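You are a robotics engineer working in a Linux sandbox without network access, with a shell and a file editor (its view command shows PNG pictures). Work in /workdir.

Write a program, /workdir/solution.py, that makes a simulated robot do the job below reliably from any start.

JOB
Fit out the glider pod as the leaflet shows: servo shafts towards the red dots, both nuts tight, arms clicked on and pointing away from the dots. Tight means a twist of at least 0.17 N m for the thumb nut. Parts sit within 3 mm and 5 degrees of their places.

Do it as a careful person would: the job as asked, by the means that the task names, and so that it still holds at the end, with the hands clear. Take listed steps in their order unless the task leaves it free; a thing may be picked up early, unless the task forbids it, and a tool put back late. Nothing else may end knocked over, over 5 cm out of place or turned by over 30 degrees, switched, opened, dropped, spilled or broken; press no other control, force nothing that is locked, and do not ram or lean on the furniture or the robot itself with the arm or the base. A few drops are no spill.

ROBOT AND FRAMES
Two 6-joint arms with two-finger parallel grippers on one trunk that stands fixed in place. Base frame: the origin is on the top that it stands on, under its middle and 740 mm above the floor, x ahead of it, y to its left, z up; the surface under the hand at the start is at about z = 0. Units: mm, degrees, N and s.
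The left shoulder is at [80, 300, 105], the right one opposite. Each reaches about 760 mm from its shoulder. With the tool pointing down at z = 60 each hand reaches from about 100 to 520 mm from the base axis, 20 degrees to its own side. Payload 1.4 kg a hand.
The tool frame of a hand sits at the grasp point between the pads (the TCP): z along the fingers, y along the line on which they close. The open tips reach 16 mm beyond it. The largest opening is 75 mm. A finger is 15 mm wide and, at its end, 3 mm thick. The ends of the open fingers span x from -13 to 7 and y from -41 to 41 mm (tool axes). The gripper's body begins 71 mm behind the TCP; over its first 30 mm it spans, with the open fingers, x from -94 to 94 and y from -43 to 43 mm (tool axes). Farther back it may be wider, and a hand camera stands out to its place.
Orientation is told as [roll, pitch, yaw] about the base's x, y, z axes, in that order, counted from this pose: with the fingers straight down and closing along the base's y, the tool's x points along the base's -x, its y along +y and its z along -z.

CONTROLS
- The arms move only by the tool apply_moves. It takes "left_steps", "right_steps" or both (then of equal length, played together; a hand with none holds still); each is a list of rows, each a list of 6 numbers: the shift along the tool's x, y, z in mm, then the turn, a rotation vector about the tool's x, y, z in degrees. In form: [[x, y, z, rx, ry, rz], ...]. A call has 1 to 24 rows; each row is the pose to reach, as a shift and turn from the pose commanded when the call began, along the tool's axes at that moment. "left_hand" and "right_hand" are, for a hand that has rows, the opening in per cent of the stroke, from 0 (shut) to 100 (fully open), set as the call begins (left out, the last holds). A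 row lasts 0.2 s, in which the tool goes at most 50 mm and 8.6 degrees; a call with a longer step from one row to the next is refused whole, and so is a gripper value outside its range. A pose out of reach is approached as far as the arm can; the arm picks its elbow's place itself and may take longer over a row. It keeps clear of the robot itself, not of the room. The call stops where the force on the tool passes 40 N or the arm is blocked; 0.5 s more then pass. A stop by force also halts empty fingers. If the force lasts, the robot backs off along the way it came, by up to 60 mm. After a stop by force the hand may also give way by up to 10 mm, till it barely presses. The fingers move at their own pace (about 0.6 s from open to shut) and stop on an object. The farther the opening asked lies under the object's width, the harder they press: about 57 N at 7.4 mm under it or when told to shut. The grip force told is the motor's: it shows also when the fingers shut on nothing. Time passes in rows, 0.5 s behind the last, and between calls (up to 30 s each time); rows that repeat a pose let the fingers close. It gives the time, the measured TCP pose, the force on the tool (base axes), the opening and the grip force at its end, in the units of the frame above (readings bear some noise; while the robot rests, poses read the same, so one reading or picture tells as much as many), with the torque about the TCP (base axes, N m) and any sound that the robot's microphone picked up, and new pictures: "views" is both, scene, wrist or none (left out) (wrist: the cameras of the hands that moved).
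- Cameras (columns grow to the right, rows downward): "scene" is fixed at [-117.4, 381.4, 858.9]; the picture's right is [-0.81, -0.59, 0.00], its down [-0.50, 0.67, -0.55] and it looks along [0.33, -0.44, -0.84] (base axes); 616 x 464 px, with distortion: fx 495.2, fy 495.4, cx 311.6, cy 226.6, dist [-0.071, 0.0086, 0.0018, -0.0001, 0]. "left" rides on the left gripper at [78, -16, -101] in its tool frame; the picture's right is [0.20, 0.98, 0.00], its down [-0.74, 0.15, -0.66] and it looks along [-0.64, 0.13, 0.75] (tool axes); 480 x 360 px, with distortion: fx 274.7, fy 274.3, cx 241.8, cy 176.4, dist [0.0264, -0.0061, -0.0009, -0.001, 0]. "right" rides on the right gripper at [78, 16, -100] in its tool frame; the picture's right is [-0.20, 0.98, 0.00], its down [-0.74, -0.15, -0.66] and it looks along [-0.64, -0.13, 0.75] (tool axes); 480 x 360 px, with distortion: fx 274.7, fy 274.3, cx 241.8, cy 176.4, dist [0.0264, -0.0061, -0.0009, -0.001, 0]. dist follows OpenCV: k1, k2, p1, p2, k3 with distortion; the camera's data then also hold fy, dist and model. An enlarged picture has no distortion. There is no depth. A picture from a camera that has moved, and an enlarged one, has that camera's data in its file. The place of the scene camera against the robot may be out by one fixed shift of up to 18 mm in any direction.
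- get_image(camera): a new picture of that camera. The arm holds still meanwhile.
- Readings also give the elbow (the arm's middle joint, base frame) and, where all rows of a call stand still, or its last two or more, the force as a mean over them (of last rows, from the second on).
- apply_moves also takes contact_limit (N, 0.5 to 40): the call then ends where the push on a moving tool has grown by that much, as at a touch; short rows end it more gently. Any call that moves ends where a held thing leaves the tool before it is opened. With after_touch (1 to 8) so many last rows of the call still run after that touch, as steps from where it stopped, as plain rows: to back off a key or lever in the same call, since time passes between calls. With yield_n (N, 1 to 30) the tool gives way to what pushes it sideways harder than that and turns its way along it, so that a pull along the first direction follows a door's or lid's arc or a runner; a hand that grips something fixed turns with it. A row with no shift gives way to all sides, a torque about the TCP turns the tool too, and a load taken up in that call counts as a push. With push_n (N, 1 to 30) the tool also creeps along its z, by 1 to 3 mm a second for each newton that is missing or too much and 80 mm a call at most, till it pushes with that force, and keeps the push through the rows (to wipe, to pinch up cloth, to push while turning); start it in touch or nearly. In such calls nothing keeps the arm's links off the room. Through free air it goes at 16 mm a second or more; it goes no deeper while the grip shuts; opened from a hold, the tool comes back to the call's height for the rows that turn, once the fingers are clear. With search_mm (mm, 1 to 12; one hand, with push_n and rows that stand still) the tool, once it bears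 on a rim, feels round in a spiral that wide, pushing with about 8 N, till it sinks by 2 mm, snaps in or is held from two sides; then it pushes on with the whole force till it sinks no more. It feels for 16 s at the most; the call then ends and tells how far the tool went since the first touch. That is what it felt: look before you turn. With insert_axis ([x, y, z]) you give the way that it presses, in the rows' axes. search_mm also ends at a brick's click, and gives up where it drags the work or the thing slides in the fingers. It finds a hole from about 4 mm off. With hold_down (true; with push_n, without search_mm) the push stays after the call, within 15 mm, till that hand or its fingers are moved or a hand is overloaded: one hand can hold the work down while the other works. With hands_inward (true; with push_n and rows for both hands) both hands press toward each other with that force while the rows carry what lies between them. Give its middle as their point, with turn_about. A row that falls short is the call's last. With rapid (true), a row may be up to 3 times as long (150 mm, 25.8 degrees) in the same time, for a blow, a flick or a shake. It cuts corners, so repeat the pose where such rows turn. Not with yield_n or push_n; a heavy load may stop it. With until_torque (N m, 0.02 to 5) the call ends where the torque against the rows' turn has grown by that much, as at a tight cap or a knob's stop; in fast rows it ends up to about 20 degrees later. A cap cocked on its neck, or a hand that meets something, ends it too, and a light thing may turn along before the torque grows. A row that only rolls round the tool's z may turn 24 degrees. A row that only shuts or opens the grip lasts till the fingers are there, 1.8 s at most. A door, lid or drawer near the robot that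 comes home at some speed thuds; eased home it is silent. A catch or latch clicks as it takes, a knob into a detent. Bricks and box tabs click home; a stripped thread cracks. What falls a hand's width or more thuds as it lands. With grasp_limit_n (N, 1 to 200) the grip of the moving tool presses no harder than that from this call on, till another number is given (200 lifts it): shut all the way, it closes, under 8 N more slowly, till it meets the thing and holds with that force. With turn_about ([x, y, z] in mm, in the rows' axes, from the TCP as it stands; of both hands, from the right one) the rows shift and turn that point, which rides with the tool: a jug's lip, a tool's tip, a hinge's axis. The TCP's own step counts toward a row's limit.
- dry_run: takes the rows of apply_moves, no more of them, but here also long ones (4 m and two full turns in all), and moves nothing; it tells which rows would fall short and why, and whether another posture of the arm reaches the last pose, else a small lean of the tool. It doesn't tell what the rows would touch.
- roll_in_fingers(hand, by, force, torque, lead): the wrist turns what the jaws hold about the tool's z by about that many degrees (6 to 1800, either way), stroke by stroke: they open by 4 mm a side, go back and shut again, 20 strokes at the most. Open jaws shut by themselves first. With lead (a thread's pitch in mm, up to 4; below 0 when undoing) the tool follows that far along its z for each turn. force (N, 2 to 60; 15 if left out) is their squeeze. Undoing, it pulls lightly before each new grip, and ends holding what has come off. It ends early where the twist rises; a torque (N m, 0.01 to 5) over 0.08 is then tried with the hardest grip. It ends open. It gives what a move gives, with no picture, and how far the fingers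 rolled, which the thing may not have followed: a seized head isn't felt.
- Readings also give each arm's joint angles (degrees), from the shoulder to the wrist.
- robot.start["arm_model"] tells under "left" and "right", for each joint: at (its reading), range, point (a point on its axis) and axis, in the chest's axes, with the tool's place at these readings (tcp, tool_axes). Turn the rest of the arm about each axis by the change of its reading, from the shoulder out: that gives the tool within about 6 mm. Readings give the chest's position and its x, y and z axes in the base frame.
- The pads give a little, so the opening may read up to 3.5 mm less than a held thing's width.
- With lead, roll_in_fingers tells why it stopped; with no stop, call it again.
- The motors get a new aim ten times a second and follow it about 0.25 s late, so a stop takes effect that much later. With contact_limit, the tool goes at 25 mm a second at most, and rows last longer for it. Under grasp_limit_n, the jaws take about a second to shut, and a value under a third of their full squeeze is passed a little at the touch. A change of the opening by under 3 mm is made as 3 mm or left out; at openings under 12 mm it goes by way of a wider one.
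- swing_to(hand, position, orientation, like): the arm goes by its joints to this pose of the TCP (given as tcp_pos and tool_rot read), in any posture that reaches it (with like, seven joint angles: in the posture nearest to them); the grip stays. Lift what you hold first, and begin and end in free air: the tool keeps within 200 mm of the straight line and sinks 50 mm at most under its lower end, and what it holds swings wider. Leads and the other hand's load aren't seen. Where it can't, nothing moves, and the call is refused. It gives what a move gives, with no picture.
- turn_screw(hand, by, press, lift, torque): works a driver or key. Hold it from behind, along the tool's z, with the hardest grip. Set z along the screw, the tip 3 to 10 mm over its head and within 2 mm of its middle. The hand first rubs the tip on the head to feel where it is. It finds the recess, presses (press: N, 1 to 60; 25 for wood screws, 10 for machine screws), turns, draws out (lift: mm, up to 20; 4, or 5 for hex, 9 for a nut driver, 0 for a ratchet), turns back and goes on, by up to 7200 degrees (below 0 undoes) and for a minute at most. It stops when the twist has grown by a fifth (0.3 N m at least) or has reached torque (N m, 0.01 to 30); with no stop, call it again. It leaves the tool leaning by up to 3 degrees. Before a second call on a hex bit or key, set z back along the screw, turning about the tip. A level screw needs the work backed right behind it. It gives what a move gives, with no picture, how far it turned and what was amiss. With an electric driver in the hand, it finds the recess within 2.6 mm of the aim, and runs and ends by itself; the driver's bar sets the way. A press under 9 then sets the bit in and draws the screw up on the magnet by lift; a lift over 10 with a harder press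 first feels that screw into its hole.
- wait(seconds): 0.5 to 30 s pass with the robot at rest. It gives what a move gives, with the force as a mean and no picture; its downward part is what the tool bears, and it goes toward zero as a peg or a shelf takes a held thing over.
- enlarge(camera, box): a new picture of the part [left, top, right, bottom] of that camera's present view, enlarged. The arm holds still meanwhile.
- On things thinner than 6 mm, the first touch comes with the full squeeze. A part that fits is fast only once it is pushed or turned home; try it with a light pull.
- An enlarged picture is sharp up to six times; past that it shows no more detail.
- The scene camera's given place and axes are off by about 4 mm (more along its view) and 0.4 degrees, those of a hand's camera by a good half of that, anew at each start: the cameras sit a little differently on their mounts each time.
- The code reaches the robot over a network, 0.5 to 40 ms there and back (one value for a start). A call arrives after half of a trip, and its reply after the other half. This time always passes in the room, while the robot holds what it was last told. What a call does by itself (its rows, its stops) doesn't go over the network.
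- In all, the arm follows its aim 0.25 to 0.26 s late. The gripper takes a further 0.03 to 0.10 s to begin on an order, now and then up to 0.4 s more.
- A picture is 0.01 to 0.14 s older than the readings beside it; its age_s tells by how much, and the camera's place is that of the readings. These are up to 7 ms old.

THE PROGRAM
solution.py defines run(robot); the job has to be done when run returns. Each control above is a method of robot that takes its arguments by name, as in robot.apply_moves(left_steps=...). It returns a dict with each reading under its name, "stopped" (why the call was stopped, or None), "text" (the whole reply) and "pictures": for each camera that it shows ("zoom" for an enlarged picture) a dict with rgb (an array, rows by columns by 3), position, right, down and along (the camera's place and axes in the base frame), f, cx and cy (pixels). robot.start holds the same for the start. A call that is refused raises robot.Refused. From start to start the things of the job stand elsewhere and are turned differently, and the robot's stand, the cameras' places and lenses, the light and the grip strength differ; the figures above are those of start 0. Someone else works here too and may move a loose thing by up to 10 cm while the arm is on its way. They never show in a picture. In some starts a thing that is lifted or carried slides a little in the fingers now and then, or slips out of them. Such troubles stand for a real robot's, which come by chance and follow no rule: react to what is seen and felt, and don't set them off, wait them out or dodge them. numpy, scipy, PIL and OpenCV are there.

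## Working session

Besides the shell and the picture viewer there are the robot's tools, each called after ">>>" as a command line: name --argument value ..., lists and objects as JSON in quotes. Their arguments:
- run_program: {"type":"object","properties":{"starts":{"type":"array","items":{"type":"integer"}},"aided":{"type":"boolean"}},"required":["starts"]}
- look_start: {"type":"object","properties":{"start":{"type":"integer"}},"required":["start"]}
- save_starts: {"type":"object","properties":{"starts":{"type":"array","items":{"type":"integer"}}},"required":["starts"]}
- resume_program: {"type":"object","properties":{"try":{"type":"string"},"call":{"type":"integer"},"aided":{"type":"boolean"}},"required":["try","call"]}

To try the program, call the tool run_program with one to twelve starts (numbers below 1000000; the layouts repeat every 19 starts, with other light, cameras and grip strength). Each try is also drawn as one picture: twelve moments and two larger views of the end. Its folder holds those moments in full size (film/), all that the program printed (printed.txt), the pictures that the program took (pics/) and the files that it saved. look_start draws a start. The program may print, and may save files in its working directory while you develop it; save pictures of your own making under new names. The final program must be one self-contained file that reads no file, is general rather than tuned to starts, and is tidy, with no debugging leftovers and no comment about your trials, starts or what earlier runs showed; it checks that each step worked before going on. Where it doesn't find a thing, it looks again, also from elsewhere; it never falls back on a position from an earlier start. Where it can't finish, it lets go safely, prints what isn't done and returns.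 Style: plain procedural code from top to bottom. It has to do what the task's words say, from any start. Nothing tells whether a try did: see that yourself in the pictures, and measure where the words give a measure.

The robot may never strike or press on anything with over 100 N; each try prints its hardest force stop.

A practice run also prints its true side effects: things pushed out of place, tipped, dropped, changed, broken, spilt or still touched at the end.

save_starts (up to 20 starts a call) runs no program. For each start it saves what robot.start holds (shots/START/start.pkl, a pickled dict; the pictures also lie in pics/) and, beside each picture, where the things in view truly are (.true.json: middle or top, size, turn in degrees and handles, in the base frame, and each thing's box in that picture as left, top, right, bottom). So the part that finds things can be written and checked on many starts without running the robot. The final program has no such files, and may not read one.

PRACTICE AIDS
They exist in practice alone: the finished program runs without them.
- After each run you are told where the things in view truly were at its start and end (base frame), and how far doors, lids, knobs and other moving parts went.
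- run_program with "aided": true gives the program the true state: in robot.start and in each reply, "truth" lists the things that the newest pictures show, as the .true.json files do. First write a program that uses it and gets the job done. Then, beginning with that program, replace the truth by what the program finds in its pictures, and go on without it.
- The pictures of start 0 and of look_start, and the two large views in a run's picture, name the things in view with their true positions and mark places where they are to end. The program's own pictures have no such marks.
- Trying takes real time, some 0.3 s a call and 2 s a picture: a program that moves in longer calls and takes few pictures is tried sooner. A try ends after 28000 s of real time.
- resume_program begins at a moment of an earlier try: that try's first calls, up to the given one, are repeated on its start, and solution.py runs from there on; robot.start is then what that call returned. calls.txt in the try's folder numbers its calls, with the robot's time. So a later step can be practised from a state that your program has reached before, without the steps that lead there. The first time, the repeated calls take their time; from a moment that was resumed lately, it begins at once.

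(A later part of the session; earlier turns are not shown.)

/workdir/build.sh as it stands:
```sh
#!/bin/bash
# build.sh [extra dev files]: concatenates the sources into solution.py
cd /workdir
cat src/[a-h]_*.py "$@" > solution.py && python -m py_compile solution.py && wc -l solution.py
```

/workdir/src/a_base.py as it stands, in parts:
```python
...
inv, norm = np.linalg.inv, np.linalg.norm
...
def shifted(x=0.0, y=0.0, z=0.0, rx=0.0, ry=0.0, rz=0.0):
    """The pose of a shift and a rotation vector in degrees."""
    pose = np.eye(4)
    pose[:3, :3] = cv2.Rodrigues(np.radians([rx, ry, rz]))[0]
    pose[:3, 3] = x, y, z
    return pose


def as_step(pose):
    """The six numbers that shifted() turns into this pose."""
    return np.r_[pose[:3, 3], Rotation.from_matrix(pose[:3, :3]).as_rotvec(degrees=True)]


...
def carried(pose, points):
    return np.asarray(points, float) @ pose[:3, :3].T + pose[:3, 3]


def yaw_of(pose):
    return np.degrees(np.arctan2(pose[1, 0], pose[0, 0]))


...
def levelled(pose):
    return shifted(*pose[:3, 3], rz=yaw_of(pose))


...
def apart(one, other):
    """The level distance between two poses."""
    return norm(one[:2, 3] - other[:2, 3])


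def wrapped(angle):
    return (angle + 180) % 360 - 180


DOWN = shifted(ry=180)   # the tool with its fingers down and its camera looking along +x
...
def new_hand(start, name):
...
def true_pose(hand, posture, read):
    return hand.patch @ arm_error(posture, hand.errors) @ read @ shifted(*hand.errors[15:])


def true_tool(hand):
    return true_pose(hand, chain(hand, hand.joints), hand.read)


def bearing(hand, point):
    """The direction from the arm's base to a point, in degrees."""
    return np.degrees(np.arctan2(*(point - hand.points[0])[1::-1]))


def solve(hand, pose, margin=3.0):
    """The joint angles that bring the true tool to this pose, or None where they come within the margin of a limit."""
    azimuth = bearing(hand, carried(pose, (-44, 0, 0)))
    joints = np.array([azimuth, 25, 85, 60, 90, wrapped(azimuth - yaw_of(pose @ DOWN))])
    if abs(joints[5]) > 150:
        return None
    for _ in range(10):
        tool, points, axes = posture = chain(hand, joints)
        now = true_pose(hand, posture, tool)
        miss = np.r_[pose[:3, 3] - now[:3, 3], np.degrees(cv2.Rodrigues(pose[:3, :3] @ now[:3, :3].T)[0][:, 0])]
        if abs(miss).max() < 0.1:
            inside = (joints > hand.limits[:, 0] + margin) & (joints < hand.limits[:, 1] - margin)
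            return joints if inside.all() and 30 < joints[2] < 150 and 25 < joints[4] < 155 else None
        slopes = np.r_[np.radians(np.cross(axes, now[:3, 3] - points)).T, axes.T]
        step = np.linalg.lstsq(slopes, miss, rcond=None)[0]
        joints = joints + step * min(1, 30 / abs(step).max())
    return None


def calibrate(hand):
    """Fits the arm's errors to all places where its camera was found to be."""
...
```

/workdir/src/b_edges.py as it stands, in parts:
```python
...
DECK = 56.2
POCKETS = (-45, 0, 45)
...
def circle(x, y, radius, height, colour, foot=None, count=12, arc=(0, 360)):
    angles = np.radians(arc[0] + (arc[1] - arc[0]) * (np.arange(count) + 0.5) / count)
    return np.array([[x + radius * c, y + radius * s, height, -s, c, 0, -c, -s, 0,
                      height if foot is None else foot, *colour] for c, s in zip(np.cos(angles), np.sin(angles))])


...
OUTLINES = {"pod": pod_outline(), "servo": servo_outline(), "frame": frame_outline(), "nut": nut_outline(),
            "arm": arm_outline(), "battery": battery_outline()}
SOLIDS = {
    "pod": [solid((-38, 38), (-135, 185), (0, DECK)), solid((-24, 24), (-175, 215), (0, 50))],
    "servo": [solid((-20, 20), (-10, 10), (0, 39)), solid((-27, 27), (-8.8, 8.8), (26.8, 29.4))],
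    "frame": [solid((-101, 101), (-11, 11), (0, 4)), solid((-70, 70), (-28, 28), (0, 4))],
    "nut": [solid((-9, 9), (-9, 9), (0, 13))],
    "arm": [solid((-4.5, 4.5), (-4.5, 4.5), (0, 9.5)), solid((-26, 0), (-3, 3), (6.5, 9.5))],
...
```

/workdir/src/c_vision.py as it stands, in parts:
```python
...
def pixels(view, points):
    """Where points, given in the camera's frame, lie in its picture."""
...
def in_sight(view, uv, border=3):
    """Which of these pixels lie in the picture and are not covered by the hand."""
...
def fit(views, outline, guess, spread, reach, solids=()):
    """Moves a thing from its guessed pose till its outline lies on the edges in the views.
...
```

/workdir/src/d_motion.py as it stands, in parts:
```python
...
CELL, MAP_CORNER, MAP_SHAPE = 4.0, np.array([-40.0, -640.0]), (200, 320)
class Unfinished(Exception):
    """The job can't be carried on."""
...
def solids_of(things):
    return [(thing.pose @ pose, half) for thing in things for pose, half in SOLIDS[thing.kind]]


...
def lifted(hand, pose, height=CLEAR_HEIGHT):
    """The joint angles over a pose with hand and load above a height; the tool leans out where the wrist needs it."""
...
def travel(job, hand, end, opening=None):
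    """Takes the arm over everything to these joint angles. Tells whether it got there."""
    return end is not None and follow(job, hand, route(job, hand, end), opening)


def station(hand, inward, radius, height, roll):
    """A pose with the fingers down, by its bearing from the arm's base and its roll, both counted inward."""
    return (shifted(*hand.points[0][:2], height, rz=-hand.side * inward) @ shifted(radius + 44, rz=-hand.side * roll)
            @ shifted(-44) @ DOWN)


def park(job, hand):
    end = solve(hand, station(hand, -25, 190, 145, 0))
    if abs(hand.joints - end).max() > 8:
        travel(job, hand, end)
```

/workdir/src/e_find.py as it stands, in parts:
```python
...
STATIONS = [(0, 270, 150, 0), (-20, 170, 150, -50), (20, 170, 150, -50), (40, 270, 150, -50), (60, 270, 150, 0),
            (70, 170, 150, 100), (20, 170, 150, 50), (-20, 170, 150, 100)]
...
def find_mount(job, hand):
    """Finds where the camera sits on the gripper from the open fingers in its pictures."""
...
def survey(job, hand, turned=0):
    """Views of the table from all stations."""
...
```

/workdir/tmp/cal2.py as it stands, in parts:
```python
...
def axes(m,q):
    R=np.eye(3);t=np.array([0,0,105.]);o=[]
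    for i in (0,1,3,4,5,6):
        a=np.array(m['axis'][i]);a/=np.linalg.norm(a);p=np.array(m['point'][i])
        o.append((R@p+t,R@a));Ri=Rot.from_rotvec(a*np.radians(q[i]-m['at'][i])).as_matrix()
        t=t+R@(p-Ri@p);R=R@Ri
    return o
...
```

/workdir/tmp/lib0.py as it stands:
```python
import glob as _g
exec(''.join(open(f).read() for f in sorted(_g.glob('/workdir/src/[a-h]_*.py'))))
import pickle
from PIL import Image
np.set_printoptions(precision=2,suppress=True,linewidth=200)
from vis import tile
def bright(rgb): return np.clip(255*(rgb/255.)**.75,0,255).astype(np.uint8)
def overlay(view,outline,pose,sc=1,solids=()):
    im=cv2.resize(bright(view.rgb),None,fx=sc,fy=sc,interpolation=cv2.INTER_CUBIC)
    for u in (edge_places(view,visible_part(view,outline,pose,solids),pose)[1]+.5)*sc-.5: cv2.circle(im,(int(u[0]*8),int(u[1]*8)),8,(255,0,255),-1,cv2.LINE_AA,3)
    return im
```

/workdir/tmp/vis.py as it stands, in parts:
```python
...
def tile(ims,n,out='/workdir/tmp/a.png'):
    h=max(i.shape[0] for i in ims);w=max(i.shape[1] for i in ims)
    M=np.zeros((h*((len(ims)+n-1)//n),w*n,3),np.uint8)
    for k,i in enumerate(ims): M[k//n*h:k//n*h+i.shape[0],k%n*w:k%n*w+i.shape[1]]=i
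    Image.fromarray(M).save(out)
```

View /workdir/tmp/a.png

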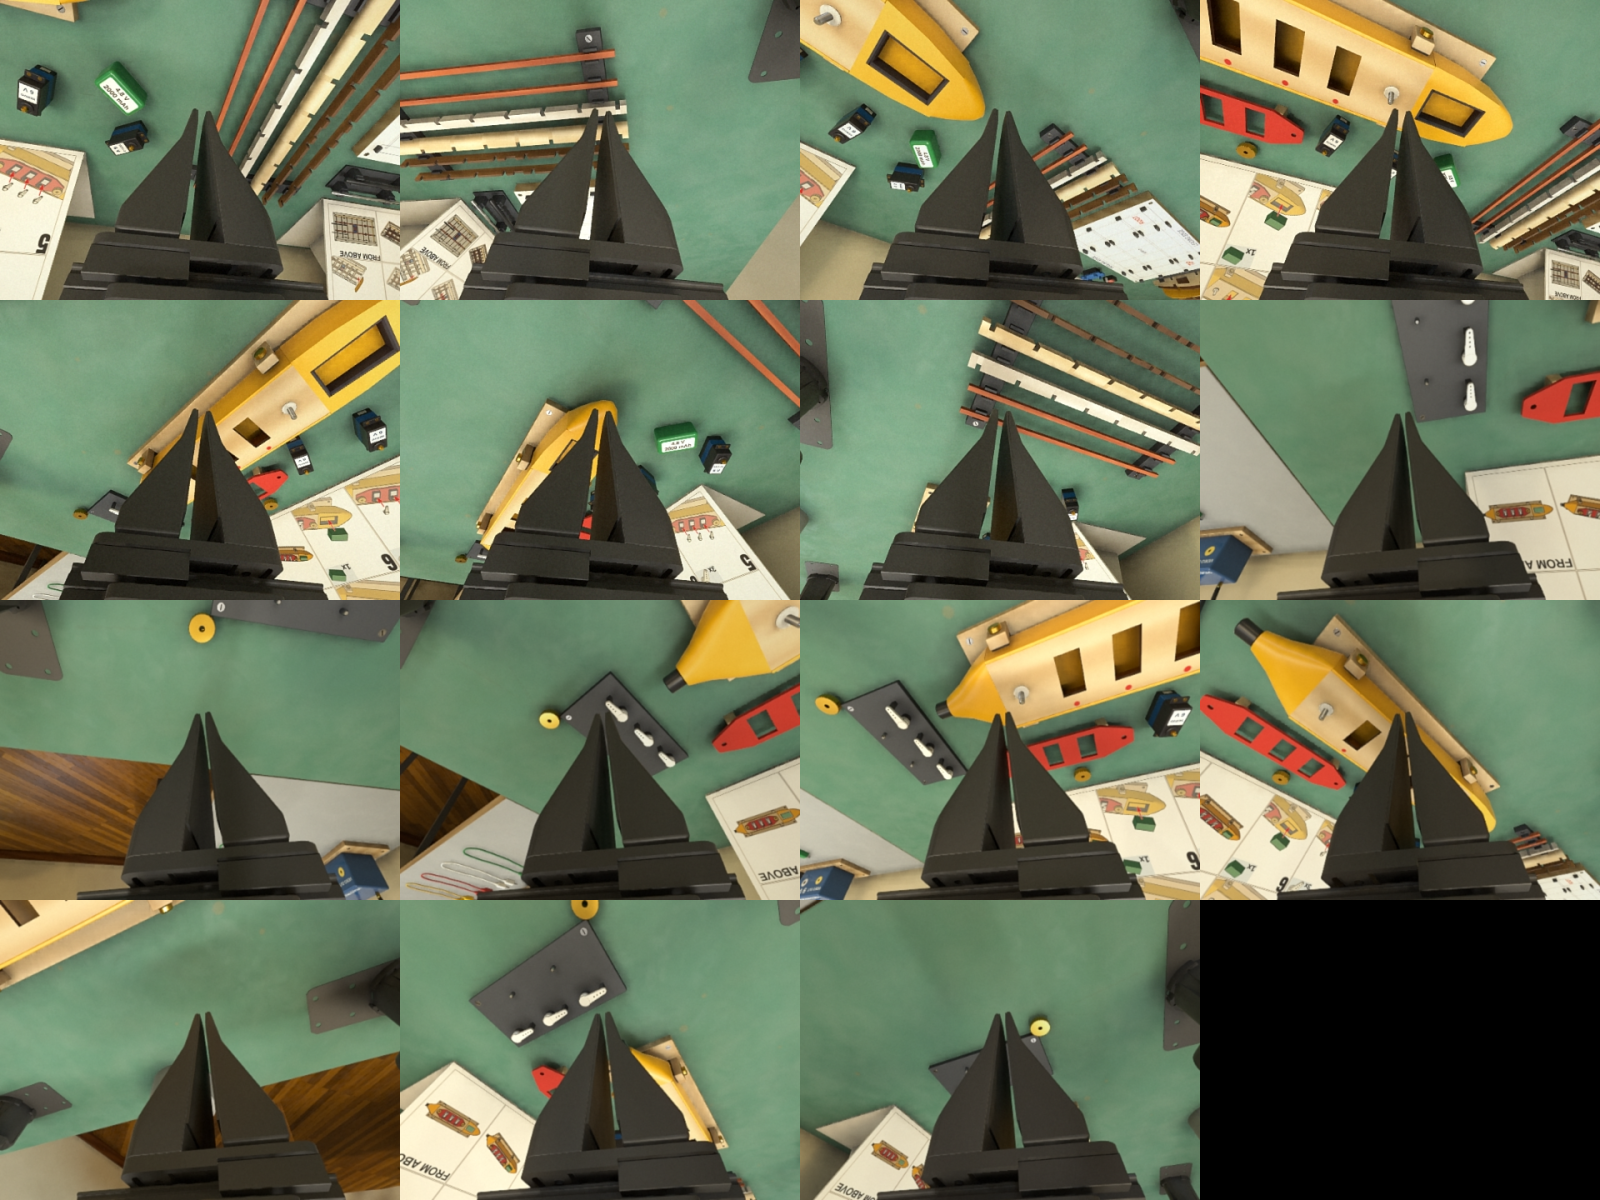

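```bash
cd /workdir && export OMP_NUM_THREADS=1 && cat >> src/c_vision.py <<'EOF'


# ---------------------------------------------------------------- spotting things in a picture

def on_plane(view, uv, height):
    """Where the lines of sight through these pixels meet a level plane."""
    matrix = np.array([[view.fx, 0, view.cx], [0, view.fy, view.cy], [0, 0, 1]])
    flat = cv2.undistortPoints(np.asarray(uv, float).reshape(-1, 1, 2), matrix, view.dist)[:, 0]
    rays = np.c_[flat, np.ones(len(flat))] @ view.camera[:3, :3].T
    return view.camera[:3, 3] + rays * ((height - view.camera[2, 3]) / np.minimum(rays[:, 2], -0.05))[:, None]


def whiteness(rgb):
    return rgb.min(2)


def redness(rgb):
    return (rgb[..., 0] - rgb[..., 1]) / (rgb[..., 0] + rgb[..., 1] + 20)


def brassiness(rgb):
    return (rgb[..., 0] - rgb[..., 2]) / (rgb[..., 0] + rgb[..., 2] + 20)


def patches(view, measure, levels, height, size):
    """The poses on the table under level patches or holes of this length and width."""
    values, found = measure(cv2.GaussianBlur(view.rgb, (0, 0), 0.7)), []
    for level in levels:
        for contour in cv2.findContours((values > level).astype(np.uint8), cv2.RETR_LIST, cv2.CHAIN_APPROX_SIMPLE)[0]:
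            if cv2.contourArea(contour) < 25 or not in_sight(view, contour[:, 0], 0).all():
                continue
            (x, y), sides, angle = cv2.minAreaRect(on_plane(view, contour, height)[:, :2].astype(np.float32))
            pose = shifted(x, y, rz=angle if sides[0] > sides[1] else angle + 90)
            fitting = (abs(np.sort(sides)[::-1] - size) < 2 + 0.25 * np.array(size)).all()
            if fitting and norm(view.camera[:2, 3] - (x, y)) < 450 and all(apart(pose, other) > 2 for other in found):
                found.append(pose)
    return found


# How each kind shows: a measure of colour, its levels, the patch's height and size, and the thing's poses from there.
WHITE_LEVELS = (190, 160, 130, 100, 220)
MARKS = {
    "pod": (whiteness, (100, 70, 130), DECK, (40.6, 20.6),
            [shifted(rz=turn) @ shifted(y=y) for turn in (0, 180) for y in POCKETS]),
    "servo": (whiteness, WHITE_LEVELS, 39, (19, 16), [shifted(rz=turn) @ shifted(8) for turn in (0, 90, 180, 270)]),
    "frame": (redness, (0.3,), 18, (41, 20), [shifted(0, y, 16, rz=90) for y in POCKETS]),
    "nut": (brassiness, (0.3, 0.12, 0.5), 11, (26, 23), [shifted()]),
    "arm": (whiteness, WHITE_LEVELS, 24, (34, 14), [shifted(z=16, rz=turn) @ shifted(10.5) for turn in (0, 180)]),
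    "battery": (whiteness, WHITE_LEVELS, 29, (42, 18), [shifted()]),
}


def spot(view, kind, spread=(4, 4, 3, 0.7, 0.7, 8)):
    """The fits of this kind's outline at all patches that could belong to it."""
    measure, levels, height, size, offsets = MARKS[kind]
    found = []
    for patch in patches(view, measure, levels, height, size):
        fits = [fit([view], OUTLINES[kind], patch @ offset, spread, 4,
                    [(patch @ offset @ pose, half) for pose, half in SOLIDS[kind]]) for offset in offsets]
        found.append(max(fits, key=lambda one: one.hits * one.share))
    return found
EOF
cat > tmp/t_spot.py <<'EOF'
from lib0 import *
import sys,time
views,hands=pickle.load(open(sys.argv[1],'rb'))
for i,v in enumerate(views):
    v.rgb=v.rgb.astype(np.float32);t=time.time()
    for k in MARKS:
        for f in spot(v,k,*([(10,10,15,4,4,8)] if k=='pod' else [])): print(i,k,f.pose[:3,3].round(0),round(yaw_of(f.pose)),'share %.2f'%f.share,f.hits)
print(time.time()-t)
EOF
cd tmp && python t_spot.py ../runs/008_start1/survey.pkl; sed -n 1,70p ../runs/008_start1/calls.txt | awk '{print $1,$2,$4,$5,$6,$7,$8}' | tr '\n' ';'
```

```text
0 pod [387. 220. -19.] -136 share 0.13 37
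0 servo [385. 535.  -1.] 153 share 0.17 15
0 servo [460. 229.  -4.] 120 share 0.92 99
0 servo [412. 131.  -3.] -17 share 0.89 91
0 servo [460. 229.  -4.] 120 share 0.93 101
0 servo [555. 108.  -0.] -125 share 0.30 35
0 servo [554. 103.  -2.] 57 share 0.26 30
0 servo [541.  91.   0.] 78 share 0.24 21
0 servo [438. 497.  -1.] 76 share 0.18 18
0 nut [404. 127.  -0.] 72 share 0.18 8
0 arm [403. 227.  17.] 47 share 0.44 22
0 arm [579.  58.  17.] 143 share 0.33 14
0 arm [323. 175.  16.] 96 share 0.42 16
0 arm [438. 503.  15.] 166 share 0.22 11
0 arm [294. 356.  16.] -180 share 0.10 5
0 arm [598.  64.  16.] -14 share 0.16 8
0 battery [393. 222.  -3.] 45 share 1.00 48
0 battery [582.  72.   2.] 157 share 0.58 28
1 arm [337. 430.  16.] -176 share 0.44 22
1 arm [ 78. 660.  16.] 101 share 0.00 0
1 battery [347. 421.   2.] 176 share 0.79 38
2 pod [362. 211.   0.] 43 share 0.10 21
2 servo [289. 533.  -4.] 66 share 0.24 24
2 servo [252. 538.  -4.] 79 share 0.28 28
2 servo [459. 227.  -7.] 119 share 0.81 85
2 servo [410. 130.  -5.] -18 share 0.84 85
2 servo [288.  92.  -3.] 102 share 0.13 11
2 servo [545. 142.  -1.] 179 share 0.35 35
2 servo [348. 110.  -0.] 136 share 0.05 5
2 servo [410. 130.  -4.] -18 share 0.85 86
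2 nut [330. 540.  -0.] 114 share 0.26 11
2 nut [407. 136.  -0.] 75 share 0.18 8
2 nut [305.  73.  -1.] 175 share 0.17 7
2 arm [270. 597.  16.] 96 share 0.31 15
2 arm [403. 227.  18.] 51 share 0.58 29
2 arm [289. 545.  15.] -117 share 0.12 6
2 arm [251. 546.  14.] -88 share 0.18 9
2 battery [393. 219.  -5.] 44 share 1.00 48
2 battery [273. 575.   0.] 85 share 0.00 0
3 pod [278.   3.  -0.] -2 share 0.97 222
3 pod [278.   3.  -0.] -2 share 0.97 222
3 pod [387. -69.   1.] -29 share 0.19 25
3 servo [389.  50.  -2.] -20 share 0.84 85
3 servo [285.  94.  -1.] -175 share 0.14 15
3 servo [530.  -1.   0.] -122 share 0.36 40
3 servo [531. -20.  -1.] 20 share 0.28 29
3 frame [406. -87.  11.] -92 share 0.95 75
3 frame [406. -87.  11.] -92 share 0.94 75
3 nut [589.   6.  -1.] 155 share 0.27 12
3 nut [470. -56.  -2.] 152 share 0.89 39
3 nut [385.  57.   0.] 76 share 0.14 6
3 arm [392. 439.  17.] -178 share 0.46 23
3 arm [551. -13.  14.] -123 share 0.42 21
3 battery [437. 426.   1.] 175 share 0.46 22
3 battery [396. 429.   1.] 175 share 0.48 23
4 pod [477. -22.  -1.] -29 share 0.23 39
4 pod [501.  30.  -9.] 42 share 0.22 55
4 pod [281.   2.  -1.] -2 share 0.96 129
4 pod [547.  10.  -1.] 173 share 0.20 33
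4 pod [337.  66.   3.] 166 share 0.18 37
4 pod [497. -46.  -6.] 4 share 0.22 33
4 pod [135. -22.  -1.] -68 share 0.04 9
4 servo [390.  51.  -1.] -19 share 0.81 82
4 servo [421. 133.  -5.] -19 share 0.85 86
4 servo [289.  95.   1.] 155 share 0.13 14
4 servo [214. -89.   1.] 125 share 0.16 16
4 servo [491.  98.   1.] 49 share 0.24 25
4 nut [392.  56.  -1.] 159 share 0.16 7
4 nut [419. 140.  -1.] 69 share 0.18 8
4 nut [321.  84.  -1.] 11 share 0.16 7
4 arm [529. -15.  16.] -175 share 0.38 19
4 arm [555.  -5.  15.] -144 share 0.56 28
4 arm [553.  79.  15.] 174 share 0.42 21
4 arm [ 186. -228.   16.] 32 share 0.00 0
4 arm [505.  83.  17.] -133 share 0.28 14
4 battery [532. -12.  -0.] 7 share 0.42 20
4 battery [ 84. -48.   0.] 108 share 0.00 0
4 battery [500. -17.  -1.] 50 share 0.48 23
4 battery [ 177. -226.    0.] 32 share 0.00 0
4 battery [356.  16.   0.] 69 share 0.25 12
5 pod [387. 213.  10.] -134 share 0.16 33
5 pod [199. 140.  -5.] -122 share 0.05 11
5 servo [460. 229.  -6.] 120 share 0.81 84
5 servo [562. 124.   2.] 56 share 0.32 37
5 arm [390. 212.  17.] -133 share 0.60 30
5 battery [394. 221.  -4.] 45 share 1.00 48
6 servo [176. 139.   0.] 33 share 0.00 0
6 servo [195. 390.   0.] 55 share 0.00 0
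6 servo [555. 300.   0.] 158 share 0.00 0
6 arm [339. 430.  18.] -176 share 0.50 25
6 arm [294. 431.  17.] 172 share 0.32 16
6 arm [211. 336.  16.] 116 share 0.00 0
6 arm [482. 395.  18.] 3 share 0.39 19
6 battery [216. 330.   0.] 116 share 0.00 0
7 servo [ 542. -108.   -0.] -49 share 0.03 4
7 frame [415. -79.  19.] 90 share 0.96 50
7 nut [ 648. -117.    3.] 9 share 0.39 17
7 arm [568. -83.  16.] 31 share 0.00 0
7 arm [ 397. -238.   16.] 1 share 0.96 48
7 arm [ 344. -239.   17.] 1 share 1.00 50
7 arm [ 344. -239.   17.] 1 share 1.00 50
7 arm [ 518. -449.   16.] 119 share 0.00 0
7 arm [ 397. -238.   16.] 1 share 0.96 48
7 battery [ 380. -237.   -1.] 5 share 0.21 10
7 battery [ 333. -244.   -0.] 7 share 0.29 14
8 servo [ 500. -467.    3.] -88 share 0.09 9
8 nut [  12. -615.    0.] 163 share 0.00 0
8 nut [ 245. -315.   -3.] 9 share 0.82 36
9 pod [ 361. -157.   -5.] 56 share 0.09 20
9 pod [ 315. -179.    2.] 171 share 0.05 10
9 servo [296. -66.   1.] 85 share 0.15 8
9 servo [ 230. -283.    1.] 87 share 0.18 20
9 frame [411. -76.  17.] 90 share 0.91 62
9 nut [ 241. -311.   -2.] 121 share 0.75 33
9 arm [ 342. -236.   14.] 1 share 0.96 48
9 arm [ 394. -235.   14.] 2 share 0.80 39
9 arm [ 290. -236.   14.] 2 share 0.93 43
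9 battery [ 380. -233.    1.] -174 share 0.21 10
9 battery [ 329. -229.    0.] 174 share 0.38 18
10 pod [278.   6.   3.] 1 share 0.95 174
10 pod [278.   6.   3.] 1 share 0.96 175
10 pod [423.  -4.  -1.] 177 share 0.15 29
10 servo [391.  60.  -1.] -17 share 0.85 90
10 servo [ 222. -114.   -1.] -180 share 0.25 23
10 servo [538. -12.  -2.] 5 share 0.23 23
10 servo [520. -26.   0.] 3 share 0.20 20
10 servo [390.  60.  -1.] -17 share 0.86 94
10 frame [409. -78.  15.] 90 share 0.93 76
10 frame [409. -78.  15.] 90 share 0.95 78
10 nut [598.  21.   2.] 54 share 0.50 22
10 nut [476. -47.  -1.] 2 share 0.86 38
10 nut [ 240. -311.   -4.] 105 share 0.91 40
10 arm [ 389. -233.   14.] 3 share 0.52 26
10 arm [ 339. -235.   14.] 2 share 0.66 33
10 arm [ 288. -237.   13.] 2 share 0.78 39
10 arm [ 389. -233.   14.] 2 share 0.52 26
10 arm [504.  15.  17.] -115 share 0.30 15
10 arm [564.  93.  16.] 29 share 0.42 21
10 arm [ 339. -235.   14.] 1 share 0.68 34
10 battery [537.  -1.   2.] 29 share 0.31 15
10 battery [503.  19.   0.] 54 share 0.38 18
10 battery [ 379. -227.   -0.] 8 share 0.29 14
10 battery [ 325. -234.    2.] 7 share 0.31 15
10 battery [544.  83.  -2.] 15 share 0.31 15
10 battery [ 275. -233.   -1.] 27 share 0.25 12
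11 pod [513.  44.  -2.] 66 share 0.29 32
11 pod [277.   6.  -0.] 1 share 0.90 84
11 pod [ 221. -118.    1.] -89 share 0.10 21
11 servo [512. -22.  -1.] -164 share 0.25 25
11 servo [ 232. -121.    2.] 1 share 0.20 23
11 frame [409. -78.  10.] 90 share 0.95 112
11 frame [409. -78.   9.] -90 share 0.96 118
11 frame [409. -78.  10.] 90 share 0.96 118
11 nut [468. -49.  -1.] 28 share 0.86 38
11 nut [410. -78.   0.] 1 share 0.00 0
11 nut [ 409. -123.    0.] 0 share 0.00 0
11 arm [532.  -9.  15.] 54 share 0.40 20
11 battery [524.   0.   2.] 26 share 0.31 15
11 battery [519. -24.  -1.] 59 share 0.42 20
12 servo [ 102. -129.    0.] 178 share 0.00 0
13 pod [ 588. -181.    2.] 51 share 0.17 33
13 servo [ 243. -144.    2.] 1 share 0.26 31
13 arm [ 395. -236.   14.] 1 share 0.92 46
13 arm [ 343. -236.   13.] 0 share 0.96 48
13 arm [ 291. -237.   14.] 0 share 1.00 50
13 arm [ 343. -236.   14.] 0 share 0.96 48
13 battery [ 384. -244.    1.] 7 share 0.33 16
13 battery [ 329. -244.   -1.] 7 share 0.31 15
13 battery [ 278. -244.   -1.] 7 share 0.29 14
13 battery [ 235. -130.   -1.] 91 share 0.58 28
14 servo [ 241. -325.    1.] 95 share 0.17 17
14 servo [ 369. -418.    0.] 177 share 0.00 0
14 nut [ 246. -312.    1.] 63 share 0.73 32
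14 nut [ 246. -311.    0.] 72 share 0.75 33
14 arm [ 451. -254.   16.] 99 share 0.00 0
14 arm [ 377. -413.   16.] 177 share 0.00 0
14 battery [ 448. -269.    0.] 99 share 0.00 0
0.0847017765045166
1 1.6 apply_moves    ;2 2.6 wait    ;3 2.6 get_image    ;4 2.6 enlarge    ;5 5.9 apply_moves    ;6 7.0 wait    ;7 7.0 get_image    ;8 7.0 enlarge    ;9 9.3 apply_moves    ;10 10.3 wait    ;11 10.3 get_image    ;12 10.3 enlarge    ;13 12.7 apply_moves    ;14 13.7 wait    ;15 13.7 get_image    ;16 17.1 apply_moves    ;17 18.1 wait    ;18 18.1 get_image    ;19 20.4 apply_moves    ;20 21.5 wait    ;21 21.5 get_image    ;22 23.2 apply_moves    ;23 24.2 wait    ;24 24.2 get_image    ;25 27.6 apply_moves    ;26 28.6 wait    ;27 28.6 get_image    ;28 31.1 apply_moves    ;29 32.1 wait    ;30 32.2 get_image    ;31 34.1 apply_moves    ;32 35.1 wait    ;33 35.1 get_image    ;34 39.5 apply_moves    ;35 41.0 apply_moves    ;36 42.0 wait    ;37 42.0 get_image    ;38 42.0 enlarge    ;39 45.4 apply_moves    ;40 46.4 wait    ;41 46.4 get_image    ;42 46.4 enlarge    ;43 48.8 apply_moves    ;44 49.8 wait    ;45 49.8 get_image    ;46 49.8 enlarge    ;47 52.2 apply_moves    ;48 53.2 wait    ;49 53.2 get_image    ;50 56.6 apply_moves    ;51 57.6 wait    ;52 57.6 get_image    ;53 59.9 apply_moves    ;54 60.9 wait    ;55 60.9 get_image    ;56 62.8 apply_moves    ;57 63.8 wait    ;58 63.8 get_image    ;59 67.2 apply_moves    ;60 68.2 wait    ;61 68.2 get_image    ;62 72.7 apply_moves    ;63 73.7 wait    ;64 73.7 get_image    ;65 78.1 apply_moves    ;66 79.1 wait    ;67 79.1 get_image    ;68 81.1 apply_moves    ;69 82.1 wait    ;70 82.1 get_image    ;
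```

```bash
cd /workdir/tmp && export OMP_NUM_THREADS=1 && python - <<'EOF'
from lib0 import *
views,hands=pickle.load(open('../runs/008_start1/survey.pkl','rb'))
for h in hands:
    print(h.limits.tolist(),h.at)
    for s in STATIONS: print(s,solve(h,station(h,*s)))
for v in views[:7]: print(v.read[:3,3],yaw_of(v.read@DOWN))
EOF
```

```text
[[-148.0, 173.0], [-88.0, 118.0], [2.0, 175.0], [-88.0, 88.0], [2.0, 178.0], [-118.0, 118.0]] [ 0.39 25.78 75.66 80.11 89.79  0.39]
(0, 270, 150, 0) [-0.    9.36 88.8  81.84 90.   -0.  ]
(-20, 170, 150, -50) [-20.   -12.41 109.95  82.45  90.    50.  ]
(20, 170, 150, -50) [ 20.   -12.41 109.95  82.45  90.    50.  ]
(40, 270, 150, -50) [40.    9.37 88.78 81.84 90.   50.  ]
(60, 270, 150, 0) [60.    9.36 88.8  81.84 90.   -0.  ]
(70, 170, 150, 100) None
(20, 170, 150, 50) [ 19.99 -12.42 109.96  82.46  90.   -50.01]
(-20, 170, 150, 100) [ -20.03  -12.43  109.97   82.45   90.   -100.03]
[[-148.0, 173.0], [-88.0, 118.0], [2.0, 175.0], [-88.0, 88.0], [2.0, 178.0], [-118.0, 118.0]] [ 0.31 26.36 73.27 82.07 89.81  0.34]
(0, 270, 150, 0) [ 0.01  9.36 88.76 81.87 90.    0.  ]
(-20, 170, 150, -50) [-20.   -12.41 109.94  82.46  90.    50.  ]
(20, 170, 150, -50) [ 20.   -12.41 109.94  82.46  90.    50.  ]
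(40, 270, 150, -50) [40.    9.37 88.76 81.87 90.   50.  ]
(60, 270, 150, 0) [60.01  9.36 88.76 81.87 90.    0.  ]
(70, 170, 150, 100) [  70.    -12.43  109.95   82.46   90.   -100.  ]
(20, 170, 150, 50) [ 20.01 -12.42 109.95  82.46  90.   -49.99]
(-20, 170, 150, 100) [ -20.    -12.43  109.95   82.46   90.   -100.  ]
[330.4 297.7 151.6] 0.5
[247.4 333.8 148.3] 69.39999999999999
[222.  205.9 149.5] 30.100000000000005
[257.7  91.1 149.2] 10.199999999999998
[194.6  65.2 150.8] -59.99999999999999
[247.3 266.8 150.4] -69.9
[255.1 417.5 148. ] -80.3
```

```bash
cd /workdir && export OMP_NUM_THREADS=1 && python - <<'EOF'
s=open('src/a_base.py').read()
s=s.replace("""    joints = np.array([azimuth, 25, 85, 60, 90, wrapped(azimuth - yaw_of(pose @ DOWN))])
    if abs(joints[5]) > 150:
        return None
""","""    roll = wrapped(yaw_of(pose @ DOWN) - azimuth)
    if abs(roll) > 150:
        return None
    joints = np.array([azimuth * hand.axes[0, 2], 25, 85, 60, 90, roll * hand.axes[5, 2]])
""")
open('src/a_base.py','w').write(s)
EOF
cat >> src/e_find.py <<'EOF'


# ---------------------------------------------------------------- the pod as the arms' common measure

def new_thing(kind, pose, state="loose", score=0):
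    return SimpleNamespace(kind=kind, pose=pose, state=state, score=score, in_hand=None)


def landmarks(job):
    """The outline of the pod with all that is fitted to it."""
    rows = []
    for thing in job.things:
        if thing.state == "fitted":
            part, place = OUTLINES[thing.kind].copy(), inv(job.pod.pose) @ thing.pose
            part[:, 9] += place[2, 3]
            part[:, 0:3] = carried(place, part[:, 0:3])
            part[:, 3:9] = (part[:, 3:9].reshape(-1, 3) @ place[:3, :3].T).reshape(-1, 6)
            rows.append(part)
    return np.vstack(rows)


def note_sighting(job, view, pod_seen):
    """Keeps where the hand was for a view that showed the pod at this pose."""
    tool = job.pod.pose @ inv(pod_seen) @ view.camera @ inv(view.hand.mount)
    view.hand.sightings = view.hand.sightings[-24:] + [(view.posture, view.read, tool)]


def refresh(views):
    """Gives the views the camera poses that the arms' errors, as now known, lead to."""
    for view in views:
        view.camera = true_pose(view.hand, view.posture, view.read) @ view.hand.mount


def relocate(job, views, reach=3.0):
    """Corrects the hand's true pose by where its views show the pod. Gives the pod's pose as it was seen, or None."""
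    hand = views[0].hand
    spread = np.array([1, 1, 1, 0.25, 0.25, 0.3]) * reach
    pod = fit(views, landmarks(job), job.pod.pose, spread, reach, solids_of(job.things))
    if pod.share < 0.55 or pod.hits < 60:
        return False
    note_sighting(job, views[0], pod.pose)
    hand.patch = job.pod.pose @ inv(pod.pose) @ hand.patch
    refresh(views)
    if hand.held:
        hand.held.pose = true_tool(hand) @ hand.held.in_hand
    return True


def pods_in(views):
    """For each view that shows the pod, the view and the pod's pose in it."""
    found = []
    for view in views:
        fits = [one for one in spot(view, "pod", (10, 10, 15, 4, 4, 8)) if one.share > 0.7 and one.hits > 100]
        if fits:
            found.append((view, max(fits, key=lambda one: one.hits).pose))
    return found


def find_pod(job, views):
    found = pods_in(views)
    if not found:
        return False
    first = found[0][1]
    x, y, _, _, _, turn = np.median([as_step(inv(levelled(first)) @ levelled(pose)) for _, pose in found], 0)
    job.pod = new_thing("pod", shifted(*first[:2, 3], rz=yaw_of(first)) @ shifted(x, y, rz=turn), "fitted")
    job.things.append(job.pod)
    for view, pose in found:
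        note_sighting(job, view, pose)
    return True


def measure_arm(job, hand):
    """Shows the pod to the hand's camera in several postures and works out the arm's errors from that."""
    calibrate(hand)
    for along, roll, lean in ((60, -55, 0), (-40, -90, 0), (0, -20, 20), (-60, 15, 0), (40, 55, 0), (80, 90, 15), (0, 30, 0)):
        point = carried(job.pod.pose, (0, along * hand.side, 128))
        azimuth = bearing(hand, point)
        pose = shifted(*point, rz=azimuth) @ shifted(ry=-lean) @ shifted(rz=-hand.side * roll) @ DOWN
        if travel(job, hand, lifted(hand, pose, 110), opening=75):
            for view, seen in pods_in(look(job, hand)):
                if apart(seen, job.pod.pose) < 40:
                    note_sighting(job, view, seen)
                    calibrate(hand)
    if len(hand.sightings) < 3:
        raise Unfinished("the %s camera doesn't find the pod" % hand.name)
    park(job, hand)


# ---------------------------------------------------------------- the loose things and the room between them

SURE = {"servo": 0.62, "frame": 0.75, "nut": 0.65, "arm": 0.72, "battery": 0.88}   # share of the outline that must show


def table_colour(rgb):
    red, green, blue = rgb.transpose(2, 0, 1)
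    return (green > 1.07 * red + 2) & (green > 1.05 * blue) & (red > 0.45 * green)


def map_table(job, views):
    """Maps how far each place on the table is from anything that stands there, and from the leaflet."""
    cells = np.indices(MAP_SHAPE).transpose(1, 2, 0) * CELL + MAP_CORNER
    cells = np.dstack([cells, np.zeros(MAP_SHAPE)])
    free, white = np.zeros(MAP_SHAPE, bool), np.zeros(MAP_SHAPE, bool)
    for view in views:
        seen = carried(inv(view.camera), cells)
        uv = pixels(view, seen).astype(np.float32)
        shown = (seen[..., 2] > 50) & (norm(seen, axis=2) < 600) & in_sight(view, uv)
        rgb = cv2.remap(cv2.GaussianBlur(view.rgb, (0, 0), 1.0), uv, None, cv2.INTER_LINEAR)
        free |= shown & table_colour(rgb)
        white |= shown & (whiteness(rgb) > 130) & (whiteness(rgb) > 0.75 * rgb.max(2))
    job.free_distance = CELL * cv2.distanceTransform(free.astype(np.uint8), cv2.DIST_L2, 3)
    ahead = (cells[..., 0] > job.pod.pose[0, 3] + 150) & ~free
    sheet = cv2.morphologyEx((white & ahead).astype(np.uint8), cv2.MORPH_CLOSE, np.ones((3, 3), np.uint8))
    sheet = cv2.morphologyEx(sheet, cv2.MORPH_OPEN, np.ones((7, 11), np.uint8))
    count, labels, stats, _ = cv2.connectedComponentsWithStats(sheet)
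    leaflet = np.zeros(MAP_SHAPE, np.uint8)
    for label in range(1, count):
        part = np.argwhere(labels == label)
        if stats[label, cv2.CC_STAT_AREA] > 300 and abs(cells[tuple(part.T)][:, 1] - job.pod.pose[1, 3]).min() < 250:
            cv2.fillConvexPoly(leaflet, cv2.convexHull(part[:, ::-1].astype(np.int32)), 1)
    job.leaflet_distance = CELL * cv2.distanceTransform(1 - np.maximum.accumulate(leaflet), cv2.DIST_L2, 3)


def notice(job, views, kinds=tuple(SURE)):
    """Adds the loose things that the views show to those known, and gives them."""
    seen = []
    for view in views:
        for kind in kinds:
            for one in spot(view, kind):
                if one.share < SURE[kind] or one.hits < 0.5 * len(OUTLINES[kind]):
                    continue
                same = [t for t in job.things if t.kind == kind and apart(t.pose, one.pose) < 16]
                if not same:
                    same = [new_thing(kind, one.pose)]
                    job.things += same
                score = one.hits * one.share / norm(view.camera[:3, 3] - one.pose[:3, 3])
                if same[0].state == "loose" and score > same[0].score:
                    same[0].pose, same[0].score = levelled(one.pose), score
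                seen += same[:1]
    return seen


def take_stock(job):
    """Finds the pod, measures both arms against it, and finds the parts."""
    views = []
    for hand in job.hands:
        find_mount(job, hand)
        views += survey(job, hand)
    if not find_pod(job, views):
        views += [view for hand in job.hands for view in survey(job, hand, 12)]
        if not find_pod(job, views):
            raise Unfinished("the pod is not to be seen")
    for hand in job.hands:
        measure_arm(job, hand)
    refresh(views)
    map_table(job, views)
    notice(job, views)
EOF
cat > src/x_exp.py <<'EOF'


import pickle,time
np.set_printoptions(precision=2,suppress=True,linewidth=200)
_look=look;VIEWS=[]
def look(*a,**k):
    v=_look(*a,**k);VIEWS.append(v);return v
def run(robot):
    job=SimpleNamespace(robot=robot,things=[],leaflet_distance=np.full(MAP_SHAPE,500.),hands=[new_hand(robot.start,n) for n in('left','right')])
    take_stock(job)
    for t in job.things: print(t.kind,t.pose[:3,3].round(0),round(yaw_of(t.pose)),end='; ')
    for hand in job.hands:
        m=np.array([as_step(inv(s)@true_pose(hand,p,r)) for p,r,s in hand.sightings]);print('\n',len(m),np.sqrt((m**2).mean(0)),hand.errors[15:18])
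    for vs in VIEWS:
        for v in vs: v.rgb=v.rgb.astype(np.uint8)
    job.robot=None
    pickle.dump((VIEWS,job),open('survey.pkl','wb'))
EOF
./build.sh src/x_exp.py
```

```text
851 solution.py
```

>>> run_program --starts '[0,4,9,11]' --aided true

```text
start 0: the program ran to its end; ended at 164 s after 120 calls; force stops 0; side effects: none; picture: runs/009_start0/film.png
truly, at the start (base frame, mm): standard servo middle [398.0, -132.0, 23.0], turned -71.0 degrees; standard servo middle [329.0, 180.0, 23.0], turned -80.0 degrees; standard servo middle [324.0, 120.0, 23.0], turned 137.0 degrees; clamp frame middle [314.0, -85.0, 18.0], turned -90.0 degrees; receiver battery middle [245.0, 281.0, 15.0], turned -135.0 degrees; servo arm middle [182.0, -243.0, 21.0], turned -90.0 degrees; servo arm middle [234.0, -243.0, 21.0], turned -90.0 degrees; servo arm middle [286.0, -243.0, 21.0], turned -90.0 degrees; thumb nut middle [404.0, -300.0, 7.0], turned 134.0 degrees; thumb nut middle [226.0, -365.0, 7.0], turned -72.0 degrees; top spar middle [294.0, 343.0, 15.0], turned 0.0 degrees; top spar middle [294.0, 374.0, 15.0], turned 0.0 degrees; trailing edge strip middle [294.0, 405.0, 18.0], turned 0.0 degrees; leading edge strip middle [294.0, 436.0, 20.0], turned 0.0 degrees; slotted spar middle [294.0, 467.0, 19.0], turned 0.0 degrees; slotted spar middle [294.0, 498.0, 19.0], turned 0.0 degrees
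truly, at the end (base frame, mm): standard servo middle [398.0, -132.0, 23.0], turned -71.0 degrees; standard servo middle [329.0, 180.0, 23.0], turned -80.0 degrees; standard servo middle [324.0, 120.0, 23.0], turned 137.0 degrees; clamp frame middle [314.0, -85.0, 18.0], turned -90.0 degrees; servo arm middle [182.0, -243.0, 21.0], turned -90.0 degrees; servo arm middle [234.0, -243.0, 21.0], turned -90.0 degrees; servo arm middle [286.0, -243.0, 21.0], turned -90.0 degrees; thumb nut middle [404.0, -300.0, 7.0], turned 134.0 degrees; thumb nut middle [226.0, -365.0, 7.0], turned -72.0 degrees; top spar middle [294.0, 374.0, 15.0], turned 0.0 degrees; trailing edge strip middle [294.0, 405.0, 18.0], turned 0.0 degrees; top spar middle [294.0, 343.0, 15.0], turned 0.0 degrees; leading edge strip middle [294.0, 436.0, 20.0], turned 0.0 degrees; slotted spar middle [294.0, 467.0, 19.0], turned 0.0 degrees; slotted spar middle [294.0, 498.0, 19.0], turned 0.0 degrees; wing joiner rod middle [367.0, 625.0, 24.0], turned -90.0 degrees
pod [179.   3.   0.] 1; servo [319. 187.   2.] 11; servo [318. 128.  -2.] -132; battery [234. 287.  -1.] 46; servo [ 396. -124.   -0.] 20; nut [ 230. -366.    0.] 124; nut [ 405. -296.    0.] 156; arm [ 193. -242.   16.] 1; arm [ 297. -239.   16.] 1; arm [ 244. -240.   16.] 1; frame [311. -80.  17.] 91; 
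 9 [0.54 0.31 0.2  0.22 0.21 0.1 ] [-0.1  -0.03 -0.13]

 8 [0.39 0.21 0.19 0.15 0.15 0.13] [-0.19  0.23  0.07]

start 4: the program ran to its end; ended at 164 s after 119 calls; force stops 0; side effects: none; picture: runs/009_start4/film.png
truly, at the start (base frame, mm): standard servo middle [403.0, -26.0, 23.0], turned 162.0 degrees; standard servo middle [346.0, 158.0, 23.0], turned -53.0 degrees; standard servo middle [477.0, 23.0, 23.0], turned -149.0 degrees; clamp frame middle [414.0, -185.0, 18.0], turned -90.0 degrees; receiver battery middle [487.0, 98.0, 15.0], turned 79.0 degrees; servo arm middle [282.0, -343.0, 21.0], turned -90.0 degrees; servo arm middle [334.0, -343.0, 21.0], turned -90.0 degrees; servo arm middle [386.0, -343.0, 21.0], turned -90.0 degrees; thumb nut middle [466.0, -384.0, 7.0], turned 119.0 degrees; thumb nut middle [221.0, -276.0, 7.0], turned 153.0 degrees; trailing edge strip middle [394.0, 305.0, 18.0], turned 0.0 degrees; top spar middle [394.0, 274.0, 15.0], turned 0.0 degrees; leading edge strip middle [394.0, 336.0, 20.0], turned 0.0 degrees; top spar middle [394.0, 243.0, 15.0], turned 0.0 degrees; slotted spar middle [394.0, 367.0, 19.0], turned 0.0 degrees; slotted spar middle [394.0, 398.0, 19.0], turned 0.0 degrees
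truly, at the end (base frame, mm): standard servo middle [403.0, -26.0, 23.0], turned 162.0 degrees; standard servo middle [346.0, 158.0, 23.0], turned -53.0 degrees; standard servo middle [477.0, 23.0, 23.0], turned -149.0 degrees; clamp frame middle [414.0, -185.0, 18.0], turned -90.0 degrees; receiver battery middle [487.0, 98.0, 15.0], turned 79.0 degrees; servo arm middle [282.0, -343.0, 21.0], turned -90.0 degrees; servo arm middle [334.0, -343.0, 21.0], turned -90.0 degrees; servo arm middle [386.0, -343.0, 21.0], turned -90.0 degrees; thumb nut middle [466.0, -384.0, 7.0], turned 119.0 degrees; thumb nut middle [221.0, -276.0, 7.0], turned 153.0 degrees; leading edge strip middle [394.0, 336.0, 20.0], turned 0.0 degrees; trailing edge strip middle [394.0, 305.0, 18.0], turned 0.0 degrees; top spar middle [394.0, 274.0, 15.0], turned 0.0 degrees; top spar middle [394.0, 243.0, 15.0], turned 0.0 degrees
pod [287. -96.   0.] 0; servo [343. 165.  -1.] 37; servo [480.  29.  -2.] -58; servo [405. -21.  -2.] -108; battery [487. 100.   0.] 79; frame [ 417. -180.   17.] 90; nut [ 473. -382.   -1.] 151; arm [ 347. -339.   16.] 0; arm [ 399. -339.   16.] 0; arm [ 295. -339.   16.] 0; nut [ 223. -271.   -2.] 58; 
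 6 [0.27 0.27 0.12 0.12 0.15 0.1 ] [-0.48 -0.14 -0.15]

 10 [0.35 0.35 0.36 0.12 0.22 0.13] [-0.75 -0.16  0.11]

start 9: the program ran to its end; ended at 158 s after 119 calls; force stops 0; side effects: none; picture: runs/009_start9/film.png
truly, at the start (base frame, mm): standard servo middle [529.0, 341.0, 23.0], turned -118.0 degrees; standard servo middle [430.0, 380.0, 23.0], turned 89.0 degrees; standard servo middle [406.0, 174.0, 23.0], turned -73.0 degrees; clamp frame middle [414.0, 15.0, 18.0], turned -90.0 degrees; receiver battery middle [493.0, 171.0, 15.0], turned 129.0 degrees; servo arm middle [282.0, -143.0, 21.0], turned -90.0 degrees; servo arm middle [334.0, -143.0, 21.0], turned -90.0 degrees; servo arm middle [386.0, -143.0, 21.0], turned -90.0 degrees; thumb nut middle [352.0, -281.0, 7.0], turned 131.0 degrees; thumb nut middle [488.0, -92.0, 7.0], turned 81.0 degrees; top spar middle [394.0, 443.0, 15.0], turned 0.0 degrees; top spar middle [394.0, 474.0, 15.0], turned 0.0 degrees; trailing edge strip middle [394.0, 505.0, 18.0], turned 0.0 degrees; leading edge strip middle [394.0, 536.0, 20.0], turned 0.0 degrees; slotted spar middle [394.0, 567.0, 19.0], turned 0.0 degrees; slotted spar middle [394.0, 598.0, 19.0], turned 0.0 degrees
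truly, at the end (base frame, mm): standard servo middle [529.0, 341.0, 23.0], turned -118.0 degrees; standard servo middle [430.0, 380.0, 23.0], turned 89.0 degrees; standard servo middle [406.0, 174.0, 23.0], turned -73.0 degrees; clamp frame middle [414.0, 15.0, 18.0], turned -90.0 degrees; receiver battery middle [493.0, 171.0, 15.0], turned 129.0 degrees; servo arm middle [282.0, -143.0, 21.0], turned -90.0 degrees; servo arm middle [334.0, -143.0, 21.0], turned -90.0 degrees; servo arm middle [386.0, -143.0, 21.0], turned -90.0 degrees; thumb nut middle [352.0, -281.0, 7.0], turned 131.0 degrees; thumb nut middle [488.0, -92.0, 7.0], turned 81.0 degrees; top spar middle [394.0, 443.0, 15.0], turned 0.0 degrees; top spar middle [394.0, 474.0, 15.0], turned 0.0 degrees; trailing edge strip middle [394.0, 505.0, 18.0], turned 0.0 degrees; leading edge strip middle [394.0, 536.0, 20.0], turned 0.0 degrees; slotted spar middle [394.0, 567.0, 19.0], turned 0.0 degrees; slotted spar middle [394.0, 598.0, 19.0], turned 0.0 degrees
pod [283.  91.   0.] 0; servo [406. 164.   0.] 17; battery [493. 161.   1.] 129; servo [433. 372.  -2.] 178; frame [413.   4.  16.] -91; servo [528. 330.  -0.] -28; nut [ 482. -105.   -1.] 38; nut [ 345. -293.   -2.] 167; arm [ 391. -154.   16.] -1; arm [ 338. -154.   16.] -1; arm [ 288. -153.   15.] 0; 
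 10 [0.27 0.34 0.26 0.15 0.15 0.09] [-0.51  0.31  0.32]

 6 [0.28 0.24 0.07 0.11 0.24 0.06] [-0.14  0.13 -0.1 ]

start 11: the program ran to its end; ended at 162 s after 119 calls; force stops 0; side effects: none; picture: runs/009_start11/film.png
truly, at the start (base frame, mm): standard servo middle [355.0, 378.0, 23.0], turned -128.0 degrees; standard servo middle [438.0, 341.0, 23.0], turned -5.0 degrees; standard servo middle [472.0, 127.0, 23.0], turned 4.0 degrees; clamp frame middle [414.0, 15.0, 18.0], turned -90.0 degrees; receiver battery middle [391.0, 184.0, 15.0], turned -105.0 degrees; servo arm middle [282.0, -143.0, 21.0], turned -90.0 degrees; servo arm middle [334.0, -143.0, 21.0], turned -90.0 degrees; servo arm middle [386.0, -143.0, 21.0], turned -90.0 degrees; thumb nut middle [335.0, -179.0, 15.0], turned -165.0 degrees; top spar middle [394.0, 443.0, 15.0], turned 0.0 degrees; top spar middle [394.0, 474.0, 15.0], turned 0.0 degrees; trailing edge strip middle [394.0, 505.0, 18.0], turned 0.0 degrees; leading edge strip middle [394.0, 536.0, 20.0], turned 0.0 degrees; slotted spar middle [394.0, 567.0, 19.0], turned 0.0 degrees; glider leaflet middle [654.0, 115.0, 133.0], turned -90.0 degrees; slotted spar middle [394.0, 598.0, 19.0], turned 0.0 degrees
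truly, at the end (base frame, mm): standard servo middle [355.0, 378.0, 23.0], turned -128.0 degrees; standard servo middle [438.0, 341.0, 23.0], turned -5.0 degrees; standard servo middle [472.0, 127.0, 23.0], turned 4.0 degrees; clamp frame middle [414.0, 15.0, 18.0], turned -90.0 degrees; receiver battery middle [391.0, 184.0, 15.0], turned -105.0 degrees; servo arm middle [282.0, -143.0, 21.0], turned -90.0 degrees; servo arm middle [334.0, -143.0, 21.0], turned -90.0 degrees; servo arm middle [386.0, -143.0, 21.0], turned -90.0 degrees; thumb nut middle [335.0, -179.0, 15.0], turned -165.0 degrees; thumb nut middle [353.0, -8.0, 7.0], turned -139.0 degrees; top spar middle [394.0, 443.0, 15.0], turned 0.0 degrees; top spar middle [394.0, 474.0, 15.0], turned 0.0 degrees; trailing edge strip middle [394.0, 505.0, 18.0], turned 0.0 degrees; leading edge strip middle [394.0, 536.0, 20.0], turned 0.0 degrees; slotted spar middle [394.0, 567.0, 19.0], turned 0.0 degrees; slotted spar middle [394.0, 598.0, 19.0], turned 0.0 degrees
pod [287. 109.   0.] 2; servo [477. 140.  -1.] 96; servo [349. 389.  -0.] -36; battery [391. 196.   3.] 77; servo [435. 355.  -1.] 88; frame [418.  28.  16.] 92; nut [ 347. -168.    5.] 163; arm [ 402. -132.   15.] 2; arm [ 351. -132.   17.] 2; arm [ 298. -134.   17.] 2; 
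 10 [0.26 0.31 0.27 0.15 0.24 0.09] [-0.56  0.5   0.38]

 7 [0.36 0.4  0.08 0.13 0.14 0.08] [-0.04  0.29 -0.28]
```

```bash
cd /workdir/tmp && export OMP_NUM_THREADS=1 && cat > t_map.py <<'EOF'
from lib0 import *
import sys
def mapim(job):
    im=np.zeros(MAP_SHAPE+(3,),np.uint8);im[...,1]=np.clip(job.free_distance*3+60,0,255)*(job.free_distance>0);im[job.leaflet_distance==0]=(200,200,255);im[job.free_distance>42]=(255,255,0)
    for t in job.things:
        c=np.round((t.pose[:2,3]-MAP_CORNER)/CELL).astype(int);cv2.circle(im,(int(c[1]),int(c[0])),2,(255,0,0),-1)
    return cv2.resize(im[::-1,::-1],None,fx=2,fy=2,interpolation=0)
ims=[]
for f in sys.argv[1:]:
    V,job=pickle.load(open(f,'rb'));ims.append(mapim(job))
tile(ims,2)
EOF
python t_map.py ../runs/009_start{0,4,9,11}/survey.pkl
```

```text
(no output)
```

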